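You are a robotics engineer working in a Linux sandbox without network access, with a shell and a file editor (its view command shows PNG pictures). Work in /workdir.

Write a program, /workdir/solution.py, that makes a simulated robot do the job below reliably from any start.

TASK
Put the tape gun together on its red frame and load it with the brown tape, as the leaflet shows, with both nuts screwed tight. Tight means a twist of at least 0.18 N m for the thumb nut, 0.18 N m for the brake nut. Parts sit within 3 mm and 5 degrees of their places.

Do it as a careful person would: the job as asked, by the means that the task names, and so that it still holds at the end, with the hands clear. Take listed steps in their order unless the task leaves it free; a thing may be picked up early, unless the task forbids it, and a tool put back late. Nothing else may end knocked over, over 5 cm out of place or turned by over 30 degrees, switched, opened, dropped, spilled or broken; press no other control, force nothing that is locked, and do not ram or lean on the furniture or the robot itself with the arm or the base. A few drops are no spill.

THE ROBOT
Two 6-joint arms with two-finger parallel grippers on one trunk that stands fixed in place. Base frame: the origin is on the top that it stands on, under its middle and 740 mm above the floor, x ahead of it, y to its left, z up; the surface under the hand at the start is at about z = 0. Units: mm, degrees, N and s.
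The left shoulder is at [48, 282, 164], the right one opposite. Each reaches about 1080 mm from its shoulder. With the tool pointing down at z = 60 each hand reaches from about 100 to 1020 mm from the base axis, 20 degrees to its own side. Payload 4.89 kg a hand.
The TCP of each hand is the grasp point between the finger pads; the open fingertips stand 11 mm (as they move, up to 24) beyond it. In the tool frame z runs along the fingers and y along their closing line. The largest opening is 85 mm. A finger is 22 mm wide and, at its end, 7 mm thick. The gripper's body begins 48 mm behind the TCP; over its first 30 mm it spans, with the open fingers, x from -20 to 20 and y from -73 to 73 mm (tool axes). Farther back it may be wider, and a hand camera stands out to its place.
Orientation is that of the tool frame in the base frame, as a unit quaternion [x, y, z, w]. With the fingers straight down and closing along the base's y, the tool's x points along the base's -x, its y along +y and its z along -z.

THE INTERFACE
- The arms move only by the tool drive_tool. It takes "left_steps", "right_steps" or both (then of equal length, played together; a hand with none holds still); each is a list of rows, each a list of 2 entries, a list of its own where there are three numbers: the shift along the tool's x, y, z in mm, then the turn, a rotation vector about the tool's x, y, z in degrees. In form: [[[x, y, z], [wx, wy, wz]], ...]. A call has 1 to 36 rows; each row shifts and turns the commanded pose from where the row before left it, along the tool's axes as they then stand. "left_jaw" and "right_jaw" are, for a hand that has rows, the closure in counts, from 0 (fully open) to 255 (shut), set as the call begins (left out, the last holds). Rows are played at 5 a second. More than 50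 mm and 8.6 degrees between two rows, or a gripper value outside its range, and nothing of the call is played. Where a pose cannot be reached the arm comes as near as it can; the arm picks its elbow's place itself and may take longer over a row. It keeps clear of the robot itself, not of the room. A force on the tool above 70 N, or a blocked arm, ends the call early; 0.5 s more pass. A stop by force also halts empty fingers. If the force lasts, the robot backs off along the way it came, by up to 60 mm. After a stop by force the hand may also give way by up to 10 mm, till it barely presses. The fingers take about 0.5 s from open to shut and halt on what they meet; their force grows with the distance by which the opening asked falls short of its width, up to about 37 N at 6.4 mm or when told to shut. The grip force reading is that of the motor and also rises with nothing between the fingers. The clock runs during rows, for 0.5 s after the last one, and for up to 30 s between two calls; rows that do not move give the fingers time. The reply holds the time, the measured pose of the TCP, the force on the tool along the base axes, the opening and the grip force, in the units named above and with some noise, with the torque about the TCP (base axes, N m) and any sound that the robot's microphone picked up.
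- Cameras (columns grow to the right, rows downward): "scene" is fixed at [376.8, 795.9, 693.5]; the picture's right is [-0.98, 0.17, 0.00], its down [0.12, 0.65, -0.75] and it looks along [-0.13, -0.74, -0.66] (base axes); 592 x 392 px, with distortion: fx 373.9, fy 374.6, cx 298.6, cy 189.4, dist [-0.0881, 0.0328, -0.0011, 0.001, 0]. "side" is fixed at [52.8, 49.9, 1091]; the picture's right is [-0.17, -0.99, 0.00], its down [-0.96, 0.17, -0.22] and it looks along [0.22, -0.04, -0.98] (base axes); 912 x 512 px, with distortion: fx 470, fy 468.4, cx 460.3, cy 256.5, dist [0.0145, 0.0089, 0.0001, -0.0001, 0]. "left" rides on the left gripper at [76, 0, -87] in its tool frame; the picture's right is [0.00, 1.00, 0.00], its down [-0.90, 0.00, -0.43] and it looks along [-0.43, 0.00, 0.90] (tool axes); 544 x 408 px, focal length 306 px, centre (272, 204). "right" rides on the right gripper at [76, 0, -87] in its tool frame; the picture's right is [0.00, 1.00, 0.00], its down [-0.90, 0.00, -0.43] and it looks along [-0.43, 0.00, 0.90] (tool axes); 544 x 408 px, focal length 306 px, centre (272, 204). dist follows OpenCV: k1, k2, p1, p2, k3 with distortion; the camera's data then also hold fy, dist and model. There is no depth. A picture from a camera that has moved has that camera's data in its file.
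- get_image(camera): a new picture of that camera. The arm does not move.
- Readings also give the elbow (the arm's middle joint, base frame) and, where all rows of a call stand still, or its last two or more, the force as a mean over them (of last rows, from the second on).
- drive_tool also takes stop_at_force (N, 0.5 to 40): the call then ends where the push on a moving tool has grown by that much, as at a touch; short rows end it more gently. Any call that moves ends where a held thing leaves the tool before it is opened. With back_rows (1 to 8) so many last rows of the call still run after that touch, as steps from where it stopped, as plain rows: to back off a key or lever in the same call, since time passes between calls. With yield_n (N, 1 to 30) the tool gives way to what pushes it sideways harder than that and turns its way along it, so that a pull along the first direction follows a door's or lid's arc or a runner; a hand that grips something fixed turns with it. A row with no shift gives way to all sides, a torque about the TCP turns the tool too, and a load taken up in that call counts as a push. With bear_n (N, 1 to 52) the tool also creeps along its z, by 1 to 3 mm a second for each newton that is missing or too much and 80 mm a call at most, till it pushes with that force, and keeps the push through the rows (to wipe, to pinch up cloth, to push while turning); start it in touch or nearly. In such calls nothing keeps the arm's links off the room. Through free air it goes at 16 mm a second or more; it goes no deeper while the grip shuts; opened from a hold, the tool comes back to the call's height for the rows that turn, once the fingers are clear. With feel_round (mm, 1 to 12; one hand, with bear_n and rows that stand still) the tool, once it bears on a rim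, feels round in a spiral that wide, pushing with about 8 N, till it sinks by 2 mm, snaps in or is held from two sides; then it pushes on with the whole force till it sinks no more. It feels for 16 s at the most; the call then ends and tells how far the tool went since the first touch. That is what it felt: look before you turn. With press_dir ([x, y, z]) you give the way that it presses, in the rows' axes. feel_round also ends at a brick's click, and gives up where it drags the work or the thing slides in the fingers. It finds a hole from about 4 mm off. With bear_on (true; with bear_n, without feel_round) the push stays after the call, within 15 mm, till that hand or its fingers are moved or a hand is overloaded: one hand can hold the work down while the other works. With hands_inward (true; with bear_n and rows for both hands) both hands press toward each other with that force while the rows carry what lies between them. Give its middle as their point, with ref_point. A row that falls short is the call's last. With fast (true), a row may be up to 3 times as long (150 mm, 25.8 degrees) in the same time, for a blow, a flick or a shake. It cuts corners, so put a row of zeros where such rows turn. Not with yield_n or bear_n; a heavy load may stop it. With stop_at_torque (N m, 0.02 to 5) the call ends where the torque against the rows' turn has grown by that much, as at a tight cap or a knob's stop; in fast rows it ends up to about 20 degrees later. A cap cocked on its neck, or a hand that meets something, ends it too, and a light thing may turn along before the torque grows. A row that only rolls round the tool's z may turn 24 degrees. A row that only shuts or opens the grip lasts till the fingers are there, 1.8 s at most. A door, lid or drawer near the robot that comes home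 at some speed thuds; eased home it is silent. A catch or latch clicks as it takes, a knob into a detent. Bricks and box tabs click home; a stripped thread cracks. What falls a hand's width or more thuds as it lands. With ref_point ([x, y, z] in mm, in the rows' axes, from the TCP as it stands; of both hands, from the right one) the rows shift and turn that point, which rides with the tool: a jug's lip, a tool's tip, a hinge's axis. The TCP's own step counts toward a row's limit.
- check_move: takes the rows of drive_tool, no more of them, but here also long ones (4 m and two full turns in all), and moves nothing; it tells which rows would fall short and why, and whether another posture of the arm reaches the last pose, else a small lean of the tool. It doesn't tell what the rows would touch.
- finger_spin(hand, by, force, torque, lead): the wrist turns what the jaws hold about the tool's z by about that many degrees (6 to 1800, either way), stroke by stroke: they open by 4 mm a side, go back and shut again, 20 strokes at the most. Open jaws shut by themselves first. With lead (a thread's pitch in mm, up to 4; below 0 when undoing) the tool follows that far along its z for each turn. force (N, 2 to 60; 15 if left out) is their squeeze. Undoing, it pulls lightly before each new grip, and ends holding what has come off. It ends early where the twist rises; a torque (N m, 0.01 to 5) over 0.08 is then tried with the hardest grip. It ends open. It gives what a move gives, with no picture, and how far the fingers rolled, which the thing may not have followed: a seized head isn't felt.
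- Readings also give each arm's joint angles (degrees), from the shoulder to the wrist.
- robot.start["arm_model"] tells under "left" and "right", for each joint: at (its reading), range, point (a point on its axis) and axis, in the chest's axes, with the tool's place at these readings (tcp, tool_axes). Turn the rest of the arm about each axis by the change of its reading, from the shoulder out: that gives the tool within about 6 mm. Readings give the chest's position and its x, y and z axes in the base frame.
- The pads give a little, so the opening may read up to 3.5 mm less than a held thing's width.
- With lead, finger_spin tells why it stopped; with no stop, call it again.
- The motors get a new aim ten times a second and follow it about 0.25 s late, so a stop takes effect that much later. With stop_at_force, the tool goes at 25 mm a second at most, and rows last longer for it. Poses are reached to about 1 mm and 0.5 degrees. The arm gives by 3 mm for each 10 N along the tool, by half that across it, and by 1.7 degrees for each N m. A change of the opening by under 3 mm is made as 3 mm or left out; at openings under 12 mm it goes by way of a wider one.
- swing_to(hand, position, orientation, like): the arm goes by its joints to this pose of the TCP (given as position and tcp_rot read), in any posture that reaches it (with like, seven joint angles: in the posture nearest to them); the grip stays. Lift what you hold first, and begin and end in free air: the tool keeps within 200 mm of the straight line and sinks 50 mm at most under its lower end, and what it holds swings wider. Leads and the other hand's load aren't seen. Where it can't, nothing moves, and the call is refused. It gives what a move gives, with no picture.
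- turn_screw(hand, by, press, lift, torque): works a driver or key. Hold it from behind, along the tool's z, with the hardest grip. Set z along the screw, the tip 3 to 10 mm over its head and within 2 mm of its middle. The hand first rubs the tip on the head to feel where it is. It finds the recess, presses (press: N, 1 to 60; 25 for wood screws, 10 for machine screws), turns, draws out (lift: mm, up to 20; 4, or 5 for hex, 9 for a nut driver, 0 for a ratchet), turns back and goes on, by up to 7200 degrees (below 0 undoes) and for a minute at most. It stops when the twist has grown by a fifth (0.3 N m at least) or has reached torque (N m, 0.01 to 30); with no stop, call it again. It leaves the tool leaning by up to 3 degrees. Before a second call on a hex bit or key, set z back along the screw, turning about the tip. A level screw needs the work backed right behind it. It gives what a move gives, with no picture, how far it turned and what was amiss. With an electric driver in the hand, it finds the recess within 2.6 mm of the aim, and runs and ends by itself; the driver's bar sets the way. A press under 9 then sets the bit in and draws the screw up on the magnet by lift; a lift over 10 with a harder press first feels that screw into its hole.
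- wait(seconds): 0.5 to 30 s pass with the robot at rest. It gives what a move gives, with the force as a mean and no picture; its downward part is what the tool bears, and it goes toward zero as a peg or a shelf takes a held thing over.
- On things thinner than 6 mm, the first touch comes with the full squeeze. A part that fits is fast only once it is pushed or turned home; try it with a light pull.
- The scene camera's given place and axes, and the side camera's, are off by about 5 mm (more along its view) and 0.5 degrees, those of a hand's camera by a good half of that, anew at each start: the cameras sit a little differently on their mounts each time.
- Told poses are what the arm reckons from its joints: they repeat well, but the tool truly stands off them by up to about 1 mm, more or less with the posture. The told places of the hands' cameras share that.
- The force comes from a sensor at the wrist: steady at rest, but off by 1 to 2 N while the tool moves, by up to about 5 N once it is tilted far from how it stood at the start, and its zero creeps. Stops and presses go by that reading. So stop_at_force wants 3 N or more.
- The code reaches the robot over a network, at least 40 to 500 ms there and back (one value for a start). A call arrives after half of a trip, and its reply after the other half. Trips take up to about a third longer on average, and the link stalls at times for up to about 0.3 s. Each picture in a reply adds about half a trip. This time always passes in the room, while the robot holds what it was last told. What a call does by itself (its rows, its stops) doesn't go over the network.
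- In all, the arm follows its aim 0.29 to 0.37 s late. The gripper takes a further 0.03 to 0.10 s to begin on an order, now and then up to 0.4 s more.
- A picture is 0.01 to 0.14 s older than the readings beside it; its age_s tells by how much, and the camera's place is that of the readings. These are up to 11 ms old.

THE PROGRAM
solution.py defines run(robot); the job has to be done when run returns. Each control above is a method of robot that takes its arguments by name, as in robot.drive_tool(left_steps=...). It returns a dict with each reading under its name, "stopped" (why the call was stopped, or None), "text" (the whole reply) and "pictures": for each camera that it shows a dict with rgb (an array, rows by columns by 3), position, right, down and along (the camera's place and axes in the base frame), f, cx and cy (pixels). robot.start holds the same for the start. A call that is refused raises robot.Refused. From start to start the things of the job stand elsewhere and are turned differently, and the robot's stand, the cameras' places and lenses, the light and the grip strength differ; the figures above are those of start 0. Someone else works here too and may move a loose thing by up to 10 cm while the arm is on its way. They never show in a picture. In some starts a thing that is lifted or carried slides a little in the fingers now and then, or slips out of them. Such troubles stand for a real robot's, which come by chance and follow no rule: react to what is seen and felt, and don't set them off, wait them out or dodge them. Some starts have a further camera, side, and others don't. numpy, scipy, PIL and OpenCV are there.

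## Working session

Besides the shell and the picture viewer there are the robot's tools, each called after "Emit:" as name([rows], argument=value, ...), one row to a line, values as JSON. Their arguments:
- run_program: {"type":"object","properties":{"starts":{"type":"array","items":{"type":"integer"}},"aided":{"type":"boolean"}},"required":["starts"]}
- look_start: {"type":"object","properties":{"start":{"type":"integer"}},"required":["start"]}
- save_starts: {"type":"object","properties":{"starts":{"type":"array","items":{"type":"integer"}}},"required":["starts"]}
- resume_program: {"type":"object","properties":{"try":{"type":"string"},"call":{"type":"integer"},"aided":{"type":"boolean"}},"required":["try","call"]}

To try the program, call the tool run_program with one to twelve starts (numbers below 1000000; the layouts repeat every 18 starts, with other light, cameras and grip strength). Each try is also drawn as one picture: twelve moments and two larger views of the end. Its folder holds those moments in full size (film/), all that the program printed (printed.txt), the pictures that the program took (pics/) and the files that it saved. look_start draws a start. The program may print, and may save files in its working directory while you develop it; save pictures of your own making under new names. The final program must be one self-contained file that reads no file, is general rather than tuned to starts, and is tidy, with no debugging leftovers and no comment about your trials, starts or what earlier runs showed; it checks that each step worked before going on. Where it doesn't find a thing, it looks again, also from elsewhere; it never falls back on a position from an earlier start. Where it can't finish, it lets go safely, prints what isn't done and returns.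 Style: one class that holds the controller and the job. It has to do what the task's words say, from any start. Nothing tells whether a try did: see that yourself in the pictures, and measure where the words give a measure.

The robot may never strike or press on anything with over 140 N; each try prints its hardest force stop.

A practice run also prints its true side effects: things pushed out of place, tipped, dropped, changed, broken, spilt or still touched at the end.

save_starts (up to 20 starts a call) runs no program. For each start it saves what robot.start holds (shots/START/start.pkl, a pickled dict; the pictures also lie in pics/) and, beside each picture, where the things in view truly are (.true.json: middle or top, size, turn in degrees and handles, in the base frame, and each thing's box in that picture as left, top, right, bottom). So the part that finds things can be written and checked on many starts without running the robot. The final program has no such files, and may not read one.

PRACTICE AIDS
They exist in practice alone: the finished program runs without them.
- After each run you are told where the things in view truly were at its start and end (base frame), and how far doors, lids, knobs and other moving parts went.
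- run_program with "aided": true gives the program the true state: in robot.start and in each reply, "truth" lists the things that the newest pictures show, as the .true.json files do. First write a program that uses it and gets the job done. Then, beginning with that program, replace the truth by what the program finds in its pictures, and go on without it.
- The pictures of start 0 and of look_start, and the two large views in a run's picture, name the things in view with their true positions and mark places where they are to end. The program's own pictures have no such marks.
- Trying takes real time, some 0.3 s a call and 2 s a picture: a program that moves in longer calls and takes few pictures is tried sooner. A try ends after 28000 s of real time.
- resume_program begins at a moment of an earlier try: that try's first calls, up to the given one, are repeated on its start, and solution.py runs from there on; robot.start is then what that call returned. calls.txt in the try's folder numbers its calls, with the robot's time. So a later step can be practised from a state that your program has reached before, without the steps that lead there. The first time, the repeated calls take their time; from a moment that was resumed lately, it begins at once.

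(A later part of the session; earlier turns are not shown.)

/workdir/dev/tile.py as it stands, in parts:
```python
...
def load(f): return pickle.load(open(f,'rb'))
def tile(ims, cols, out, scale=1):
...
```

Emit:
run_program(starts=[27,28,29,30,31,32,33,34,35], aided=true)

```text
start 27: the program ran to its end; ended at 28 s after 22 calls; force stops 0; side effects: none; picture: runs/010_start27/film.png
truly, at the start (base frame, mm): wiper flap middle [258.0, 84.0, 26.0], turned 98.0 degrees; pressure roller middle [333.0, 317.0, 26.0], turned 97.0 degrees; pistol grip middle [107.0, 182.0, 22.0], turned -173.0 degrees; cheek bar middle [349.0, 142.0, 14.0], turned -96.0 degrees; tape hub middle [207.0, -233.0, 26.0], turned -110.0 degrees; parcel tape middle [294.0, -409.0, 24.0], turned 146.0 degrees; brake disc middle [308.0, -212.0, 5.0], turned -108.0 degrees; thumb nut middle [259.0, 224.0, 8.0], turned 88.0 degrees; brake nut middle [377.0, -217.0, 8.0], turned -137.0 degrees; leaflet middle [531.0, 11.0, 133.0], turned -88.0 degrees; rib rest middle [349.0, 142.0, 6.0], turned -6.0 degrees; tape gun frame middle [331.0, -48.0, 52.0], turned -90.0 degrees
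truly, at the end (base frame, mm): wiper flap middle [258.0, 84.0, 26.0], turned 98.0 degrees; pressure roller middle [333.0, 317.0, 26.0], turned 97.0 degrees; pistol grip middle [107.0, 182.0, 22.0], turned -173.0 degrees; cheek bar middle [349.0, 142.0, 14.0], turned -96.0 degrees; tape hub middle [207.0, -233.0, 26.0], turned -110.0 degrees; parcel tape middle [294.0, -409.0, 24.0], turned 146.0 degrees; brake disc middle [308.0, -212.0, 5.0], turned -108.0 degrees; thumb nut middle [259.0, 224.0, 8.0], turned 88.0 degrees; brake nut middle [377.0, -217.0, 8.0], turned -137.0 degrees
go       right [389.9, -286.0, 450.3] err [-0.1  0.   0.3] [ 0.   -0.11  0.  ] F [0.0, -0.3, -0.1] T [0.05, -0.04, -0.02] w 85.1 0.1 t 1.9 None
       ["right joints allow a turn about the tool's z of: [170.0, -170.0]"]
go       left [390.2, 285.5, 449.6] err [ 0.2 -0.5 -0.4] [0. 0. 0.] F [0.1, -0.3, -0.5] T [0.05, 0.01, -0.01] w 85.1 0.0 t 4.8 None
       ["left joints allow a turn about the tool's z of: [170.0, -170.0]"]
go       left [390.4, 270.0, 449.8] err [ 0.4  0.  -0.2] [-0.  0. -0.] F [0.2, 0.8, 0.2] T [-0.11, 0.05, 0.01] w 85.1 0.1 t 6.0 None
       ["left joints allow a turn about the tool's z of: [170.0, -170.0]"]
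go       left [429.7, 269.5, 449.5] err [-0.3 -0.5 -0.5] [ 0.22 -0.04 -0.05] F [-1.3, -0.2, 0.1] T [0.0, -0.16, -0.03] w 85.1 0.0 t 8.9 None
       ["left joints allow a turn about the tool's z of: [170.0, -170.0]"]
go       left [400.1, 59.7, 449.5] err [ 0.1 -0.3 -0.5] [0.03 0.17 0.23] F [-0.4, 0.2, 0.2] T [-0.04, -0.05, 0.01] w 85.1 0.1 t 12.5 None
       ["left joints allow a turn about the tool's z of: [200.0, -140.0]"]
go       left [389.7, 285.4, 449.8] err [-0.3 -0.6 -0.2] [0.11 0.23 0.  ] F [-0.1, -0.1, 0.7] T [0.02, -0.03, 0.0] w 85.1 0.0 t 16.3 None
       ["left joints allow a turn about the tool's z of: [170.0, -170.0]"]
go       right [389.9, -270.5, 450.1] err [-0.1 -0.5  0.1] [0. 0. 0.] F [-0.2, -0.3, 0.1] T [0.04, -0.08, 0.0] w 85.1 0.1 t 17.4 None
       ["right joints allow a turn about the tool's z of: [170.0, -170.0]"]
go       right [429.8, -270.2, 450.2] err [-0.2 -0.2  0.2] [-0.22 -0.04  0.05] F [0.3, -1.0, 0.6] T [0.12, -0.06, -0.09] w 85.1 0.1 t 20.3 None
       ["right joints allow a turn about the tool's z of: [170.0, -170.0]"]
go       right [399.9, -59.7, 450.0] err [-0.1  0.3  0. ] [-0.11 -0.05  0.01] F [0.2, -1.1, 0.3] T [0.15, -0.02, -0.06] w 85.1 0.1 t 23.9 None
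       ["right joints allow a turn about the tool's z of: [140.0, -200.0]"]
go       right [389.4, -286.1, 449.9] err [-0.6 -0.1 -0.1] [ 0.    0.   -0.23] F [-0.3, -0.1, 0.1] T [0.03, -0.07, -0.02] w 85.1 0.1 t 27.7 None
       ["right joints allow a turn about the tool's z of: [170.0, -170.0]"]

start 28: the program ran to its end; ended at 27 s after 22 calls; force stops 0; side effects: none; picture: runs/010_start28/film.png
truly, at the start (base frame, mm): wiper flap middle [269.0, 28.0, 26.0], turned 47.0 degrees; pressure roller middle [286.0, 116.0, 26.0], turned 1.0 degrees; pistol grip middle [269.0, 259.0, 22.0], turned 7.0 degrees; cheek bar middle [453.0, 154.0, 14.0], turned -79.0 degrees; tape hub middle [584.0, -280.0, 26.0], turned 87.0 degrees; parcel tape middle [351.0, -420.0, 24.0], turned -53.0 degrees; brake disc middle [308.0, -176.0, 5.0], turned 148.0 degrees; thumb nut middle [244.0, -66.0, 8.0], turned -34.0 degrees; brake nut middle [227.0, -417.0, 8.0], turned -3.0 degrees; leaflet middle [632.0, 2.0, 133.0], turned -90.0 degrees; tape gun frame middle [431.0, -48.0, 52.0], turned -90.0 degrees; rib rest middle [453.0, 154.0, 6.0], turned 11.0 degrees
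truly, at the end (base frame, mm): wiper flap middle [269.0, 28.0, 26.0], turned 47.0 degrees; pressure roller middle [286.0, 116.0, 26.0], turned 1.0 degrees; pistol grip middle [269.0, 259.0, 22.0], turned 7.0 degrees; cheek bar middle [453.0, 154.0, 14.0], turned -79.0 degrees; tape hub middle [584.0, -280.0, 26.0], turned 87.0 degrees; parcel tape middle [351.0, -420.0, 24.0], turned -53.0 degrees; brake disc middle [308.0, -176.0, 5.0], turned 148.0 degrees; thumb nut middle [244.0, -66.0, 8.0], turned -34.0 degrees; brake nut middle [227.0, -417.0, 8.0], turned -3.0 degrees
go       right [390.1, -286.2, 449.8] err [ 0.1 -0.2 -0.2] [ 0.   -0.23 -0.11] F [-1.0, -1.1, -0.1] T [0.17, -0.16, 0.01] w 85.1 0.0 t 1.7 None
       ["right joints allow a turn about the tool's z of: [170.0, -170.0]"]
go       left [390.1, 285.7, 450.3] err [ 0.1 -0.3  0.3] [-0.11  0.   -0.  ] F [0.8, 0.3, 0.4] T [-0.05, 0.11, -0.01] w 85.1 0.1 t 5.1 None
       ["left joints allow a turn about the tool's z of: [170.0, -170.0]"]
go       left [389.9, 269.9, 450.4] err [-0.1 -0.1  0.4] [-0.  0. -0.] F [0.2, 0.5, 0.2] T [-0.06, 0.05, 0.01] w 85.1 0.1 t 6.2 None
       ["left joints allow a turn about the tool's z of: [170.0, -170.0]"]
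go       left [430.4, 269.9, 450.3] err [ 0.4 -0.1  0.3] [ 0.22 -0.04 -0.05] F [-0.2, 1.2, -0.2] T [-0.19, -0.08, 0.11] w 85.1 0.1 t 9.0 None
       ["left joints allow a turn about the tool's z of: [170.0, -170.0]"]
go       left [399.5, 59.6, 450.0] err [-0.5 -0.4  0. ] [0.26 0.06 0.2 ] F [0.1, 1.0, 0.1] T [-0.14, -0.03, 0.05] w 85.1 0.2 t 12.5 None
       ["left joints allow a turn about the tool's z of: [200.0, -140.0]"]
go       left [390.2, 285.0, 450.1] err [ 0.2 -1.   0.1] [0.34 0.11 0.11] F [0.7, 0.0, 0.3] T [0.01, 0.08, -0.01] w 85.1 0.1 t 16.1 None
       ["left joints allow a turn about the tool's z of: [170.0, -170.0]"]
go       right [390.3, -269.7, 449.8] err [ 0.3  0.3 -0.2] [ 0.   -0.11 -0.11] F [-0.8, -0.4, -0.9] T [0.05, -0.13, 0.02] w 85.1 0.1 t 17.2 None
       ["right joints allow a turn about the tool's z of: [170.0, -170.0]"]
go       right [430.1, -269.9, 449.9] err [ 0.1  0.1 -0.1] [ 0.11 -0.04 -0.02] F [-1.4, -0.8, 0.5] T [0.14, -0.22, -0.02] w 85.1 0.1 t 20.1 None
       ["right joints allow a turn about the tool's z of: [170.0, -170.0]"]
go       right [400.1, -59.1, 449.9] err [ 0.1  0.9 -0.1] [ 0.11  0.06 -0.01] F [-0.9, -0.4, -0.5] T [0.08, -0.13, 0.0] w 85.1 0.1 t 23.6 None
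       ["right joints allow a turn about the tool's z of: [140.0, -200.0]"]
go       right [390.3, -285.6, 450.1] err [0.3 0.4 0.1] [ 0.   -0.11 -0.23] F [-0.8, -0.1, 0.7] T [0.04, -0.12, 0.02] w 85.1 0.0 t 27.2 None
       ["right joints allow a turn about the tool's z of: [170.0, -170.0]"]

start 29: the program ran to its end; ended at 33 s after 22 calls; force stops 0; side effects: none; picture: runs/010_start29/film.png
truly, at the start (base frame, mm): wiper flap middle [276.0, 212.0, 26.0], turned 127.0 degrees; pressure roller middle [67.0, 274.0, 26.0], turned 115.0 degrees; pistol grip middle [328.0, 341.0, 22.0], turned -69.0 degrees; cheek bar middle [366.0, 141.0, 14.0], turned -62.0 degrees; tape hub middle [135.0, -52.0, 26.0], turned -163.0 degrees; parcel tape middle [438.0, -380.0, 24.0], turned 119.0 degrees; brake disc middle [208.0, -285.0, 5.0], turned 131.0 degrees; thumb nut middle [273.0, -167.0, 8.0], turned 120.0 degrees; brake nut middle [337.0, -241.0, 8.0], turned -98.0 degrees; leaflet middle [582.0, 2.0, 133.0], turned -90.0 degrees; rib rest middle [366.0, 141.0, 6.0], turned 28.0 degrees; tape gun frame middle [381.0, -48.0, 52.0], turned -90.0 degrees
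truly, at the end (base frame, mm): wiper flap middle [276.0, 212.0, 26.0], turned 127.0 degrees; pressure roller middle [67.0, 274.0, 26.0], turned 115.0 degrees; pistol grip middle [328.0, 341.0, 22.0], turned -69.0 degrees; cheek bar middle [366.0, 141.0, 14.0], turned -62.0 degrees; tape hub middle [135.0, -52.0, 26.0], turned -163.0 degrees; parcel tape middle [438.0, -380.0, 24.0], turned 119.0 degrees; brake disc middle [208.0, -285.0, 5.0], turned 131.0 degrees; thumb nut middle [273.0, -167.0, 8.0], turned 120.0 degrees; brake nut middle [337.0, -241.0, 8.0], turned -98.0 degrees
go       right [389.3, -286.9, 450.0] err [-0.7 -0.9  0. ] [-0.23 -0.11  0.11] F [-0.2, -0.2, -0.5] T [0.04, -0.03, 0.0] w 85.3 0.1 t 2.6 None
       ["right joints allow a turn about the tool's z of: [170.0, -170.0]"]
go       left [389.8, 285.5, 450.4] err [-0.2 -0.5  0.4] [ 0.   -0.11  0.  ] F [0.4, -0.2, -0.2] T [0.04, 0.04, -0.01] w 85.3 0.1 t 5.3 None
       ["left joints allow a turn about the tool's z of: [170.0, -170.0]"]
go       left [390.3, 269.6, 450.2] err [ 0.3 -0.4  0.2] [-0.  0. -0.] F [0.1, 0.4, -0.3] T [-0.04, 0.03, 0.01] w 85.3 0.1 t 6.6 None
       ["left joints allow a turn about the tool's z of: [170.0, -170.0]"]
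go       left [430.4, 269.8, 450.5] err [ 0.4 -0.2  0.5] [-0.    0.07 -0.  ] F [1.2, 1.4, -0.6] T [-0.18, 0.18, 0.09] w 85.3 0.2 t 10.2 None
       ["left joints allow a turn about the tool's z of: [170.0, -170.0]"]
go       left [399.7, 59.6, 450.2] err [-0.3 -0.4  0.2] [-0.03  0.06 -0.23] F [1.0, 1.3, -0.3] T [-0.18, 0.13, 0.03] w 85.3 0.0 t 14.5 None
       ["left joints allow a turn about the tool's z of: [200.0, -140.0]"]
go       left [389.6, 285.9, 450.3] err [-0.4 -0.1  0.3] [-0.    0.11  0.11] F [0.0, -0.3, 0.1] T [0.05, -0.02, 0.01] w 85.3 0.1 t 18.9 None
       ["left joints allow a turn about the tool's z of: [170.0, -170.0]"]
go       right [390.0, -271.1, 450.0] err [ 0.  -1.1  0. ] [-0.23 -0.11  0.11] F [-0.6, -0.5, 0.0] T [0.08, -0.11, -0.02] w 85.3 0.0 t 20.2 None
       ["right joints allow a turn about the tool's z of: [170.0, -170.0]"]
go       right [429.6, -271.1, 449.8] err [-0.4 -1.1 -0.2] [ 0.02 -0.18  0.11] F [1.0, -0.2, 1.5] T [0.08, 0.01, -0.03] w 85.3 0.0 t 23.8 None
       ["right joints allow a turn about the tool's z of: [170.0, -170.0]"]
go       right [399.4, -60.2, 450.2] err [-0.6 -0.2  0.2] [-0.08  0.06  0.24] F [1.5, -0.7, 0.1] T [0.14, 0.17, -0.03] w 85.3 0.0 t 28.1 None
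       ["right joints allow a turn about the tool's z of: [140.0, -200.0]"]
go       right [389.4, -286.4, 449.6] err [-0.6 -0.4 -0.4] [ 0.   -0.11  0.  ] F [-0.1, 0.4, -0.6] T [-0.05, -0.01, -0.01] w 85.3 0.0 t 32.5 None
       ["right joints allow a turn about the tool's z of: [170.0, -170.0]"]

start 30: the program ran to its end; ended at 36 s after 22 calls; force stops 0; side effects: none; picture: runs/010_start30/film.png
truly, at the start (base frame, mm): wiper flap middle [348.0, 240.0, 26.0], turned -148.0 degrees; pressure roller middle [279.0, 134.0, 26.0], turned -72.0 degrees; pistol grip middle [473.0, 416.0, 22.0], turned -13.0 degrees; cheek bar middle [467.0, 257.0, 14.0], turned -99.0 degrees; tape hub middle [208.0, -148.0, 26.0], turned 58.0 degrees; parcel tape middle [514.0, -288.0, 24.0], turned -78.0 degrees; brake disc middle [508.0, -145.0, 5.0], turned 68.0 degrees; thumb nut middle [263.0, -49.0, 8.0], turned 79.0 degrees; brake nut middle [212.0, -359.0, 8.0], turned -95.0 degrees; leaflet middle [640.0, 114.0, 133.0], turned -89.0 degrees; rib rest middle [467.0, 257.0, 6.0], turned -9.0 degrees; tape gun frame middle [431.0, 2.0, 52.0], turned -90.0 degrees
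truly, at the end (base frame, mm): wiper flap middle [348.0, 240.0, 26.0], turned -148.0 degrees; pressure roller middle [279.0, 134.0, 26.0], turned -72.0 degrees; pistol grip middle [473.0, 416.0, 22.0], turned -13.0 degrees; cheek bar middle [467.0, 257.0, 14.0], turned -99.0 degrees; tape hub middle [208.0, -148.0, 26.0], turned 58.0 degrees; parcel tape middle [514.0, -288.0, 24.0], turned -78.0 degrees; brake disc middle [508.0, -145.0, 5.0], turned 68.0 degrees; thumb nut middle [263.0, -49.0, 8.0], turned 79.0 degrees; brake nut middle [212.0, -359.0, 8.0], turned -95.0 degrees
go       right [389.2, -286.3, 449.8] err [-0.8 -0.3 -0.2] [-0.   -0.11  0.11] F [-0.2, 0.3, 0.5] T [-0.03, -0.02, 0.0] w 85.1 0.1 t 2.1 None
       ["right joints allow a turn about the tool's z of: [170.0, -170.0]"]
go       left [390.0, 285.7, 450.3] err [ 0.  -0.3  0.3] [-0.11  0.   -0.  ] F [0.3, 0.1, -0.3] T [-0.03, 0.07, -0.01] w 85.1 0.0 t 4.6 None
       ["left joints allow a turn about the tool's z of: [170.0, -170.0]"]
go       left [390.4, 269.8, 450.2] err [ 0.4 -0.2  0.2] [-0.  0. -0.] F [0.0, 0.0, 0.4] T [0.02, -0.02, 0.02] w 85.1 0.0 t 6.1 None
       ["left joints allow a turn about the tool's z of: [170.0, -170.0]"]
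go       left [429.6, 270.2, 450.3] err [-0.4  0.2  0.3] [-0.22 -0.04  0.05] F [-0.7, -0.9, 0.4] T [0.14, -0.13, -0.04] w 85.1 0.0 t 10.2 None
       ["left joints allow a turn about the tool's z of: [170.0, -170.0]"]
go       left [400.2, 59.8, 450.3] err [ 0.2 -0.2  0.3] [-0.03 -0.05 -0.23] F [-0.1, 0.2, 0.6] T [0.0, -0.04, 0.01] w 85.1 0.1 t 15.0 None
       ["left joints allow a turn about the tool's z of: [200.0, -140.0]"]
go       left [390.0, 285.8, 450.1] err [ 0.  -0.2  0.1] [ 0.11  0.23 -0.11] F [0.1, -0.4, 0.2] T [0.08, -0.01, 0.01] w 85.1 0.2 t 20.0 None
       ["left joints allow a turn about the tool's z of: [170.0, -170.0]"]
go       right [390.0, -269.7, 449.5] err [ 0.   0.3 -0.5] [-0.11  0.    0.11] F [-0.6, -0.2, 0.3] T [0.01, -0.12, 0.0] w 85.1 0.0 t 21.5 None
       ["right joints allow a turn about the tool's z of: [170.0, -170.0]"]
go       right [429.8, -269.7, 449.7] err [-0.2  0.3 -0.3] [-0.09 -0.18  0.14] F [-0.8, 0.0, 0.8] T [0.02, -0.15, -0.07] w 85.1 0.0 t 25.6 None
       ["right joints allow a turn about the tool's z of: [170.0, -170.0]"]
go       right [399.5, -59.9, 449.8] err [-0.5  0.1 -0.2] [ 0.01 -0.05  0.11] F [-0.2, 0.2, 0.7] T [-0.03, -0.06, -0.04] w 85.1 0.1 t 30.3 None
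       ["right joints allow a turn about the tool's z of: [140.0, -200.0]"]
go       right [389.8, -286.0, 449.5] err [-0.2  0.  -0.5] [-0.11  0.11 -0.  ] F [-0.1, 0.2, 0.4] T [-0.03, -0.03, -0.01] w 85.1 0.1 t 35.3 None
       ["right joints allow a turn about the tool's z of: [170.0, -170.0]"]

start 31: the program ran to its end; ended at 30 s after 22 calls; force stops 0; side effects: none; picture: runs/010_start31/film.png
truly, at the start (base frame, mm): wiper flap middle [125.0, 110.0, 26.0], turned -47.0 degrees; pressure roller middle [330.0, 221.0, 26.0], turned -24.0 degrees; pistol grip middle [234.0, 351.0, 22.0], turned -139.0 degrees; cheek bar middle [287.0, 126.0, 14.0], turned -117.0 degrees; tape hub middle [226.0, -76.0, 26.0], turned -99.0 degrees; parcel tape middle [205.0, -229.0, 24.0], turned -15.0 degrees; brake disc middle [303.0, -255.0, 5.0], turned 98.0 degrees; thumb nut middle [217.0, 7.0, 8.0], turned 159.0 degrees; brake nut middle [529.0, -283.0, 8.0], turned -105.0 degrees; leaflet middle [583.0, 81.0, 133.0], turned -91.0 degrees; tape gun frame middle [381.0, -48.0, 52.0], turned -90.0 degrees; rib rest middle [287.0, 126.0, 6.0], turned -27.0 degrees
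truly, at the end (base frame, mm): wiper flap middle [125.0, 110.0, 26.0], turned -47.0 degrees; pressure roller middle [330.0, 221.0, 26.0], turned -24.0 degrees; pistol grip middle [234.0, 351.0, 22.0], turned -139.0 degrees; cheek bar middle [287.0, 126.0, 14.0], turned -117.0 degrees; tape hub middle [226.0, -76.0, 26.0], turned -99.0 degrees; parcel tape middle [205.0, -229.0, 24.0], turned -15.0 degrees; brake disc middle [303.0, -255.0, 5.0], turned 98.0 degrees; thumb nut middle [217.0, 7.0, 8.0], turned 159.0 degrees; brake nut middle [529.0, -283.0, 8.0], turned -105.0 degrees
go       right [389.7, -285.9, 449.6] err [-0.3  0.1 -0.4] [ 0.   -0.23  0.  ] F [0.5, 0.7, 0.4] T [-0.09, 0.07, -0.01] w 85.1 0.1 t 2.0 None
       ["right joints allow a turn about the tool's z of: [170.0, -170.0]"]
go       left [389.9, 286.4, 449.9] err [-0.1  0.4 -0.1] [-0.   -0.11  0.11] F [-0.1, 0.2, -0.1] T [0.0, -0.02, 0.0] w 85.1 0.1 t 4.3 None
       ["left joints allow a turn about the tool's z of: [170.0, -170.0]"]
go       left [389.8, 269.5, 449.9] err [-0.2 -0.5 -0.1] [-0.  0. -0.] F [0.2, 0.5, 0.0] T [-0.08, 0.05, 0.0] w 85.1 0.1 t 5.5 None
       ["left joints allow a turn about the tool's z of: [170.0, -170.0]"]
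go       left [429.9, 269.8, 449.5] err [-0.1 -0.2 -0.5] [-0.22 -0.04  0.05] F [0.5, 0.6, 1.1] T [-0.04, 0.05, 0.1] w 85.1 0.1 t 8.8 None
       ["left joints allow a turn about the tool's z of: [170.0, -170.0]"]
go       left [399.0, 59.9, 449.7] err [-1.  -0.1 -0.3] [-0.04  0.06 -0.34] F [0.3, 1.0, 0.7] T [-0.11, 0.06, 0.08] w 85.1 0.0 t 12.8 None
       ["left joints allow a turn about the tool's z of: [200.0, -140.0]"]
go       left [389.9, 286.2, 449.4] err [-0.1  0.2 -0.6] [ 0.11 -0.23 -0.23] F [-0.2, -0.3, -0.1] T [0.06, -0.04, 0.0] w 85.1 0.1 t 16.9 None
       ["left joints allow a turn about the tool's z of: [170.0, -170.0]"]
go       right [390.0, -270.5, 449.6] err [ 0.  -0.5 -0.4] [-0.   -0.11  0.  ] F [0.0, -0.2, 0.4] T [0.02, -0.01, 0.0] w 85.1 0.1 t 18.1 None
       ["right joints allow a turn about the tool's z of: [170.0, -170.0]"]
go       right [430.0, -270.0, 449.7] err [ 0.   0.  -0.3] [-0.11  0.07  0.02] F [0.1, -0.2, -0.7] T [0.02, 0.06, -0.02] w 85.1 0.0 t 21.4 None
       ["right joints allow a turn about the tool's z of: [170.0, -170.0]"]
go       right [399.6, -59.9, 450.0] err [-0.4  0.1  0. ] [ 0.   -0.07  0.  ] F [0.3, -0.5, -0.2] T [0.07, 0.04, -0.03] w 85.1 0.0 t 25.4 None
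       ["right joints allow a turn about the tool's z of: [140.0, -200.0]"]
go       right [390.3, -286.5, 449.9] err [ 0.3 -0.5 -0.1] [ 0.11  0.   -0.11] F [0.2, 0.5, 0.2] T [-0.08, 0.05, -0.02] w 85.1 0.2 t 29.5 None
       ["right joints allow a turn about the tool's z of: [170.0, -170.0]"]

start 32: the program ran to its end; ended at 29 s after 22 calls; force stops 0; side effects: none; picture: runs/010_start32/film.png
truly, at the start (base frame, mm): wiper flap middle [128.0, 30.0, 26.0], turned 83.0 degrees; pressure roller middle [250.0, 87.0, 26.0], turned 100.0 degrees; pistol grip middle [304.0, 384.0, 22.0], turned 80.0 degrees; cheek bar middle [428.0, 210.0, 14.0], turned -70.0 degrees; tape hub middle [283.0, -232.0, 26.0], turned 1.0 degrees; parcel tape middle [398.0, -407.0, 24.0], turned -41.0 degrees; brake disc middle [203.0, -372.0, 5.0], turned 18.0 degrees; thumb nut middle [189.0, -42.0, 8.0], turned 115.0 degrees; brake nut middle [584.0, -242.0, 8.0], turned 56.0 degrees; leaflet middle [634.0, 41.0, 133.0], turned -87.0 degrees; tape gun frame middle [431.0, 2.0, 52.0], turned -90.0 degrees; rib rest middle [428.0, 210.0, 6.0], turned 20.0 degrees
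truly, at the end (base frame, mm): wiper flap middle [128.0, 30.0, 26.0], turned 83.0 degrees; pressure roller middle [250.0, 87.0, 26.0], turned 100.0 degrees; pistol grip middle [304.0, 384.0, 22.0], turned 80.0 degrees; cheek bar middle [428.0, 210.0, 14.0], turned -70.0 degrees; tape hub middle [283.0, -232.0, 26.0], turned 1.0 degrees; parcel tape middle [398.0, -407.0, 24.0], turned -41.0 degrees; brake disc middle [203.0, -372.0, 5.0], turned 18.0 degrees; thumb nut middle [189.0, -42.0, 8.0], turned 115.0 degrees; brake nut middle [584.0, -242.0, 8.0], turned 56.0 degrees
go       right [389.9, -285.8, 450.3] err [-0.1  0.2  0.3] [-0.11 -0.11 -0.  ] F [0.4, -0.1, -0.4] T [0.03, 0.06, 0.0] w 85.1 0.1 t 2.0 None
       ["right joints allow a turn about the tool's z of: [170.0, -170.0]"]
go       left [390.0, 285.8, 450.2] err [ 0.  -0.2  0.2] [ 0.   -0.11  0.  ] F [0.2, -0.3, 0.3] T [0.05, 0.01, -0.03] w 85.1 0.1 t 4.6 None
       ["left joints allow a turn about the tool's z of: [170.0, -170.0]"]
go       left [389.8, 269.9, 450.0] err [-0.2 -0.1  0. ] [ 0.   -0.11 -0.  ] F [0.1, 0.4, 0.4] T [-0.06, 0.02, 0.0] w 85.1 0.1 t 5.8 None
       ["left joints allow a turn about the tool's z of: [170.0, -170.0]"]
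go       left [430.3, 270.0, 449.3] err [ 0.3  0.  -0.7] [-0.02 -0.04 -0.11] F [-0.3, -0.2, 0.2] T [0.01, -0.04, 0.06] w 85.1 0.1 t 9.0 None
       ["left joints allow a turn about the tool's z of: [170.0, -170.0]"]
go       left [400.3, 59.8, 449.6] err [ 0.3 -0.2 -0.4] [ 0.   -0.18  0.  ] F [-0.1, 0.5, 0.3] T [-0.09, -0.02, 0.04] w 85.1 0.1 t 12.8 None
       ["left joints allow a turn about the tool's z of: [200.0, -140.0]"]
go       left [390.0, 285.8, 449.7] err [ 0.  -0.2 -0.3] [ 0.11 -0.11  0.11] F [0.2, -1.0, 0.2] T [0.17, 0.02, 0.0] w 85.1 0.0 t 16.7 None
       ["left joints allow a turn about the tool's z of: [170.0, -170.0]"]
go       right [390.2, -270.2, 450.2] err [ 0.2 -0.2  0.2] [-0.11  0.    0.  ] F [-0.2, -0.2, 0.1] T [0.03, -0.04, 0.0] w 85.1 0.1 t 17.9 None
       ["right joints allow a turn about the tool's z of: [170.0, -170.0]"]
go       right [430.2, -270.6, 449.7] err [ 0.2 -0.6 -0.3] [-0.11  0.07  0.02] F [-1.1, -0.2, -0.1] T [-0.04, -0.12, 0.0] w 85.1 0.0 t 21.1 None
       ["right joints allow a turn about the tool's z of: [170.0, -170.0]"]
go       right [400.0, -60.0, 450.4] err [0.  0.  0.4] [ 0.11  0.06 -0.01] F [0.0, -0.5, 0.0] T [0.03, 0.0, -0.01] w 85.1 0.0 t 24.9 None
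       ["right joints allow a turn about the tool's z of: [140.0, -200.0]"]
go       right [390.3, -286.5, 449.3] err [ 0.3 -0.5 -0.7] [-0.11  0.   -0.23] F [0.2, 0.6, 0.2] T [-0.09, 0.05, 0.01] w 85.1 0.1 t 28.9 None
       ["right joints allow a turn about the tool's z of: [170.0, -170.0]"]

start 33: the program ran to its end; ended at 37 s after 22 calls; force stops 0; side effects: none; picture: runs/010_start33/film.png
truly, at the start (base frame, mm): wiper flap middle [133.0, 22.0, 26.0], turned -23.0 degrees; pressure roller middle [277.0, 260.0, 26.0], turned -149.0 degrees; pistol grip middle [478.0, 392.0, 22.0], turned 74.0 degrees; cheek bar middle [421.0, 159.0, 14.0], turned -67.0 degrees; tape hub middle [299.0, -296.0, 26.0], turned 129.0 degrees; parcel tape middle [498.0, -349.0, 24.0], turned -35.0 degrees; brake disc middle [412.0, -458.0, 5.0], turned -48.0 degrees; thumb nut middle [129.0, 153.0, 8.0], turned -103.0 degrees; brake nut middle [439.0, -216.0, 8.0], turned 126.0 degrees; leaflet middle [637.0, -6.0, 133.0], turned -91.0 degrees; tape gun frame middle [431.0, -48.0, 52.0], turned -90.0 degrees; rib rest middle [421.0, 159.0, 6.0], turned 23.0 degrees
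truly, at the end (base frame, mm): wiper flap middle [133.0, 22.0, 26.0], turned -23.0 degrees; pressure roller middle [277.0, 260.0, 26.0], turned -149.0 degrees; pistol grip middle [478.0, 392.0, 22.0], turned 74.0 degrees; cheek bar middle [421.0, 159.0, 14.0], turned -67.0 degrees; tape hub middle [299.0, -296.0, 26.0], turned 129.0 degrees; parcel tape middle [498.0, -349.0, 24.0], turned -35.0 degrees; brake disc middle [412.0, -458.0, 5.0], turned -48.0 degrees; thumb nut middle [129.0, 153.0, 8.0], turned -103.0 degrees; brake nut middle [439.0, -216.0, 8.0], turned 126.0 degrees
go       right [389.9, -286.5, 450.5] err [-0.1 -0.5  0.5] [ 0.   -0.11  0.  ] F [-0.2, -0.7, 0.5] T [0.1, -0.04, -0.01] w 85.3 0.1 t 2.5 None
       ["right joints allow a turn about the tool's z of: [170.0, -170.0]"]
go       left [390.4, 286.0, 449.6] err [ 0.4  0.  -0.4] [-0.11  0.    0.11] F [-0.4, -0.4, 0.0] T [0.06, -0.04, -0.01] w 85.3 0.1 t 6.0 None
       ["left joints allow a turn about the tool's z of: [170.0, -170.0]"]
go       left [389.7, 270.2, 449.9] err [-0.3  0.2 -0.1] [-0.    0.    0.11] F [-0.2, 0.2, 0.4] T [-0.02, -0.02, 0.01] w 85.3 0.1 t 7.4 None
       ["left joints allow a turn about the tool's z of: [170.0, -170.0]"]
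go       left [430.1, 270.1, 449.8] err [ 0.1  0.1 -0.2] [-0.11 -0.07  0.02] F [-0.4, 0.0, -0.5] T [-0.02, -0.06, 0.02] w 85.3 0.1 t 11.6 None
       ["left joints allow a turn about the tool's z of: [170.0, -170.0]"]
go       left [399.5, 60.1, 450.1] err [-0.5  0.1  0.1] [-0.16  0.06 -0.33] F [-0.1, -0.2, -0.3] T [0.03, -0.02, 0.01] w 85.3 0.1 t 16.4 None
       ["left joints allow a turn about the tool's z of: [200.0, -140.0]"]
go       left [389.9, 285.7, 449.8] err [-0.1 -0.3 -0.2] [-0.11 -0.11 -0.23] F [-0.2, -0.4, 0.0] T [0.07, -0.02, 0.0] w 85.3 0.0 t 21.4 None
       ["left joints allow a turn about the tool's z of: [170.0, -170.0]"]
go       right [390.4, -270.6, 450.2] err [ 0.4 -0.6  0.2] [0. 0. 0.] F [-0.1, -0.3, 0.4] T [0.03, -0.03, 0.0] w 85.3 0.1 t 22.9 None
       ["right joints allow a turn about the tool's z of: [170.0, -170.0]"]
go       right [430.1, -270.1, 450.3] err [ 0.1 -0.1  0.3] [-0.   -0.04  0.  ] F [-0.3, -0.4, 0.5] T [0.0, -0.05, -0.02] w 85.3 0.2 t 27.1 None
       ["right joints allow a turn about the tool's z of: [170.0, -170.0]"]
go       right [400.0, -59.9, 450.6] err [0.  0.1 0.6] [-0.08  0.17  0.24] F [-0.5, -0.7, 0.5] T [0.06, -0.08, -0.03] w 85.3 0.0 t 31.8 None
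       ["right joints allow a turn about the tool's z of: [140.0, -200.0]"]
go       right [390.0, -286.0, 450.2] err [0.  0.  0.2] [0.11 0.11 0.  ] F [-1.0, -0.4, 0.5] T [0.06, -0.14, -0.01] w 85.3 0.1 t 36.9 None
       ["right joints allow a turn about the tool's z of: [170.0, -170.0]"]

start 34: the program ran to its end; ended at 29 s after 22 calls; force stops 0; side effects: none; picture: runs/010_start34/film.png
truly, at the start (base frame, mm): wiper flap middle [376.0, 32.0, 26.0], turned -84.0 degrees; pressure roller middle [376.0, 248.0, 26.0], turned 118.0 degrees; pistol grip middle [150.0, 265.0, 22.0], turned -145.0 degrees; cheek bar middle [311.0, 125.0, 14.0], turned -85.0 degrees; tape hub middle [110.0, -250.0, 26.0], turned -98.0 degrees; parcel tape middle [393.0, -381.0, 24.0], turned 143.0 degrees; brake disc middle [197.0, -67.0, 5.0], turned -99.0 degrees; thumb nut middle [160.0, 27.0, 8.0], turned -173.0 degrees; brake nut middle [116.0, -117.0, 8.0], turned -158.0 degrees; leaflet middle [525.0, -71.0, 133.0], turned -90.0 degrees; rib rest middle [311.0, 125.0, 6.0], turned 5.0 degrees; tape gun frame middle [331.0, -98.0, 52.0], turned -90.0 degrees
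truly, at the end (base frame, mm): wiper flap middle [376.0, 32.0, 26.0], turned -84.0 degrees; pressure roller middle [376.0, 248.0, 26.0], turned 118.0 degrees; pistol grip middle [150.0, 265.0, 22.0], turned -145.0 degrees; cheek bar middle [311.0, 125.0, 14.0], turned -85.0 degrees; tape hub middle [110.0, -250.0, 26.0], turned -98.0 degrees; parcel tape middle [393.0, -381.0, 24.0], turned 143.0 degrees; brake disc middle [197.0, -67.0, 5.0], turned -99.0 degrees; thumb nut middle [160.0, 27.0, 8.0], turned -173.0 degrees; brake nut middle [116.0, -117.0, 8.0], turned -158.0 degrees; leaflet middle [525.0, -71.0, 133.0], turned -90.0 degrees
go       right [389.7, -286.0, 450.0] err [-0.3  0.   0. ] [-0.11 -0.11  0.11] F [0.1, -0.6, -1.1] T [0.1, -0.01, -0.02] w 85.3 0.0 t 2.4 None
       ["right joints allow a turn about the tool's z of: [170.0, -170.0]"]
go       left [389.8, 286.0, 450.2] err [-0.2  0.   0.2] [0. 0. 0.] F [0.3, -1.2, 0.1] T [0.18, 0.03, 0.01] w 85.3 0.0 t 5.3 None
       ["left joints allow a turn about the tool's z of: [170.0, -170.0]"]
go       left [389.8, 269.4, 450.4] err [-0.2 -0.6  0.4] [-0.  0. -0.] F [-0.4, 0.3, 0.7] T [-0.04, -0.03, 0.02] w 85.3 0.2 t 6.5 None
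       ["left joints allow a turn about the tool's z of: [170.0, -170.0]"]
go       left [430.0, 269.5, 449.5] err [ 0.  -0.5 -0.5] [-0.14 -0.04 -0.09] F [0.4, 0.4, -0.6] T [-0.05, 0.08, 0.07] w 85.3 0.0 t 9.6 None
       ["left joints allow a turn about the tool's z of: [170.0, -170.0]"]
go       left [399.5, 59.5, 450.0] err [-0.5 -0.5  0. ] [-0.1  -0.07  0.13] F [0.0, 0.0, 0.4] T [0.02, -0.01, 0.02] w 85.3 0.0 t 13.2 None
       ["left joints allow a turn about the tool's z of: [200.0, -140.0]"]
go       left [389.5, 285.3, 449.6] err [-0.5 -0.7 -0.4] [-0.23 -0.11  0.23] F [-0.2, -0.4, 0.6] T [0.06, -0.06, 0.02] w 85.3 0.1 t 17.1 None
       ["left joints allow a turn about the tool's z of: [170.0, -170.0]"]
go       right [390.2, -269.7, 449.8] err [ 0.2  0.3 -0.2] [-0.11  0.    0.11] F [0.1, -0.4, -0.6] T [0.04, -0.02, -0.02] w 85.3 0.0 t 18.2 None
       ["right joints allow a turn about the tool's z of: [170.0, -170.0]"]
go       right [429.9, -270.6, 449.8] err [-0.1 -0.6 -0.2] [ 0.22 -0.04 -0.05] F [0.4, 0.6, 0.2] T [-0.11, 0.03, 0.04] w 85.3 0.1 t 21.2 None
       ["right joints allow a turn about the tool's z of: [170.0, -170.0]"]
go       right [400.3, -59.9, 449.8] err [ 0.3  0.1 -0.2] [-0.16 -0.05 -0.33] F [0.5, 0.4, -0.8] T [-0.06, 0.08, -0.02] w 85.3 0.0 t 24.9 None
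       ["right joints allow a turn about the tool's z of: [140.0, -200.0]"]
go       right [390.1, -285.7, 449.7] err [ 0.1  0.3 -0.3] [ 0.11  0.11 -0.34] F [0.6, 0.7, -0.8] T [-0.1, 0.09, -0.01] w 85.3 0.0 t 28.8 None
       ["right joints allow a turn about the tool's z of: [170.0, -170.0]"]

start 35: the program ran to its end; ended at 33 s after 22 calls; force stops 0; side effects: none; picture: runs/010_start35/film.png
truly, at the start (base frame, mm): wiper flap middle [289.0, 71.0, 26.0], turned -16.0 degrees; pressure roller middle [218.0, -51.0, 26.0], turned 134.0 degrees; pistol grip middle [204.0, 230.0, 22.0], turned -7.0 degrees; cheek bar middle [429.0, 156.0, 14.0], turned -90.0 degrees; tape hub middle [448.0, -533.0, 26.0], turned -163.0 degrees; parcel tape middle [503.0, -326.0, 24.0], turned -33.0 degrees; brake disc middle [288.0, -131.0, 5.0], turned -2.0 degrees; thumb nut middle [494.0, 145.0, 8.0], turned -25.0 degrees; brake nut middle [236.0, -298.0, 8.0], turned 63.0 degrees; leaflet middle [638.0, -29.0, 133.0], turned -91.0 degrees; rib rest middle [429.0, 156.0, 6.0], turned 0.0 degrees; tape gun frame middle [431.0, -98.0, 52.0], turned -90.0 degrees
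truly, at the end (base frame, mm): wiper flap middle [289.0, 71.0, 26.0], turned -16.0 degrees; pressure roller middle [218.0, -51.0, 26.0], turned 134.0 degrees; pistol grip middle [204.0, 230.0, 22.0], turned -7.0 degrees; cheek bar middle [429.0, 156.0, 14.0], turned -90.0 degrees; tape hub middle [448.0, -533.0, 26.0], turned -163.0 degrees; parcel tape middle [503.0, -326.0, 24.0], turned -33.0 degrees; brake disc middle [288.0, -131.0, 5.0], turned -2.0 degrees; thumb nut middle [494.0, 145.0, 8.0], turned -25.0 degrees; brake nut middle [236.0, -298.0, 8.0], turned 63.0 degrees
go       right [389.5, -285.7, 450.3] err [-0.5  0.3  0.3] [ 0.   -0.11  0.  ] F [0.4, -0.6, 0.2] T [0.09, 0.06, -0.02] w 85.2 0.1 t 2.3 None
       ["right joints allow a turn about the tool's z of: [170.0, -170.0]"]
go       left [389.7, 286.2, 449.4] err [-0.3  0.2 -0.6] [0.11 0.   0.  ] F [-0.1, 0.2, -0.2] T [0.0, -0.03, -0.01] w 85.2 0.1 t 5.6 None
       ["left joints allow a turn about the tool's z of: [170.0, -170.0]"]
go       left [389.7, 269.7, 449.3] err [-0.3 -0.3 -0.7] [ 0.11  0.11 -0.  ] F [0.2, 0.8, -0.7] T [-0.1, 0.04, -0.01] w 85.2 0.1 t 7.0 None
       ["left joints allow a turn about the tool's z of: [170.0, -170.0]"]
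go       left [430.3, 270.1, 449.0] err [ 0.3  0.1 -1. ] [ 0.11  0.18 -0.02] F [-1.0, 0.6, 2.1] T [-0.07, -0.25, 0.05] w 85.2 0.1 t 10.6 None
       ["left joints allow a turn about the tool's z of: [170.0, -170.0]"]
go       left [399.6, 59.7, 449.2] err [-0.4 -0.3 -0.8] [0.14 0.06 0.21] F [-0.1, 1.2, 0.8] T [-0.13, -0.04, 0.05] w 85.2 0.1 t 14.9 None
       ["left joints allow a turn about the tool's z of: [200.0, -140.0]"]
go       left [389.9, 286.1, 449.2] err [-0.1  0.1 -0.8] [-0.11  0.   -0.  ] F [0.2, 0.3, 0.1] T [-0.04, 0.03, 0.0] w 85.2 0.0 t 19.3 None
       ["left joints allow a turn about the tool's z of: [170.0, -170.0]"]
go       right [389.5, -270.7, 450.1] err [-0.5 -0.7  0.1] [0. 0. 0.] F [-0.2, -0.5, 0.3] T [0.08, -0.03, -0.01] w 85.2 0.0 t 20.7 None
       ["right joints allow a turn about the tool's z of: [170.0, -170.0]"]
go       right [429.8, -270.1, 449.9] err [-0.2 -0.1 -0.1] [ 0.02 -0.04  0.11] F [-1.0, -0.5, -0.4] T [0.07, -0.1, -0.02] w 85.2 0.1 t 24.3 None
       ["right joints allow a turn about the tool's z of: [170.0, -170.0]"]
go       right [399.4, -59.7, 450.2] err [-0.6  0.3  0.2] [-0.01  0.06 -0.11] F [0.3, -0.3, 0.1] T [0.05, 0.03, -0.01] w 85.2 0.1 t 28.5 None
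       ["right joints allow a turn about the tool's z of: [140.0, -200.0]"]
go       right [389.3, -286.4, 450.3] err [-0.7 -0.4  0.3] [-0.11 -0.34  0.11] F [-0.1, -0.1, 0.4] T [0.01, -0.01, 0.01] w 85.2 0.1 t 33.0 None
       ["right joints allow a turn about the tool's z of: [170.0, -170.0]"]
```

```bash
cd /workdir && cat > /tmp/a.py <<'E'
import sys,glob; sys.path.insert(0,'dev')
from tile import *
def S(k,n): return load(glob.glob(f'runs/0*_start{k}/snap_{n}.pkl')[0])
ims=[]
for k in (24,28):
    for n in ('left0','left1','left2','right0','right1','right2'):
        ims.append(S(k,n)['rgb'][::-1,::-1])
tile(ims,3,'pics/a.png')
ims=[]
for k in range(18,36):
    ims.append(cv2.resize(S(k,'left2' if k%2 else 'right1')['rgb'][::-1,::-1],None,fx=.7,fy=.7,interpolation=cv2.INTER_AREA))
tile(ims,5,'pics/b.png')
E
python3 /tmp/a.py
```

```text
(no output)
```

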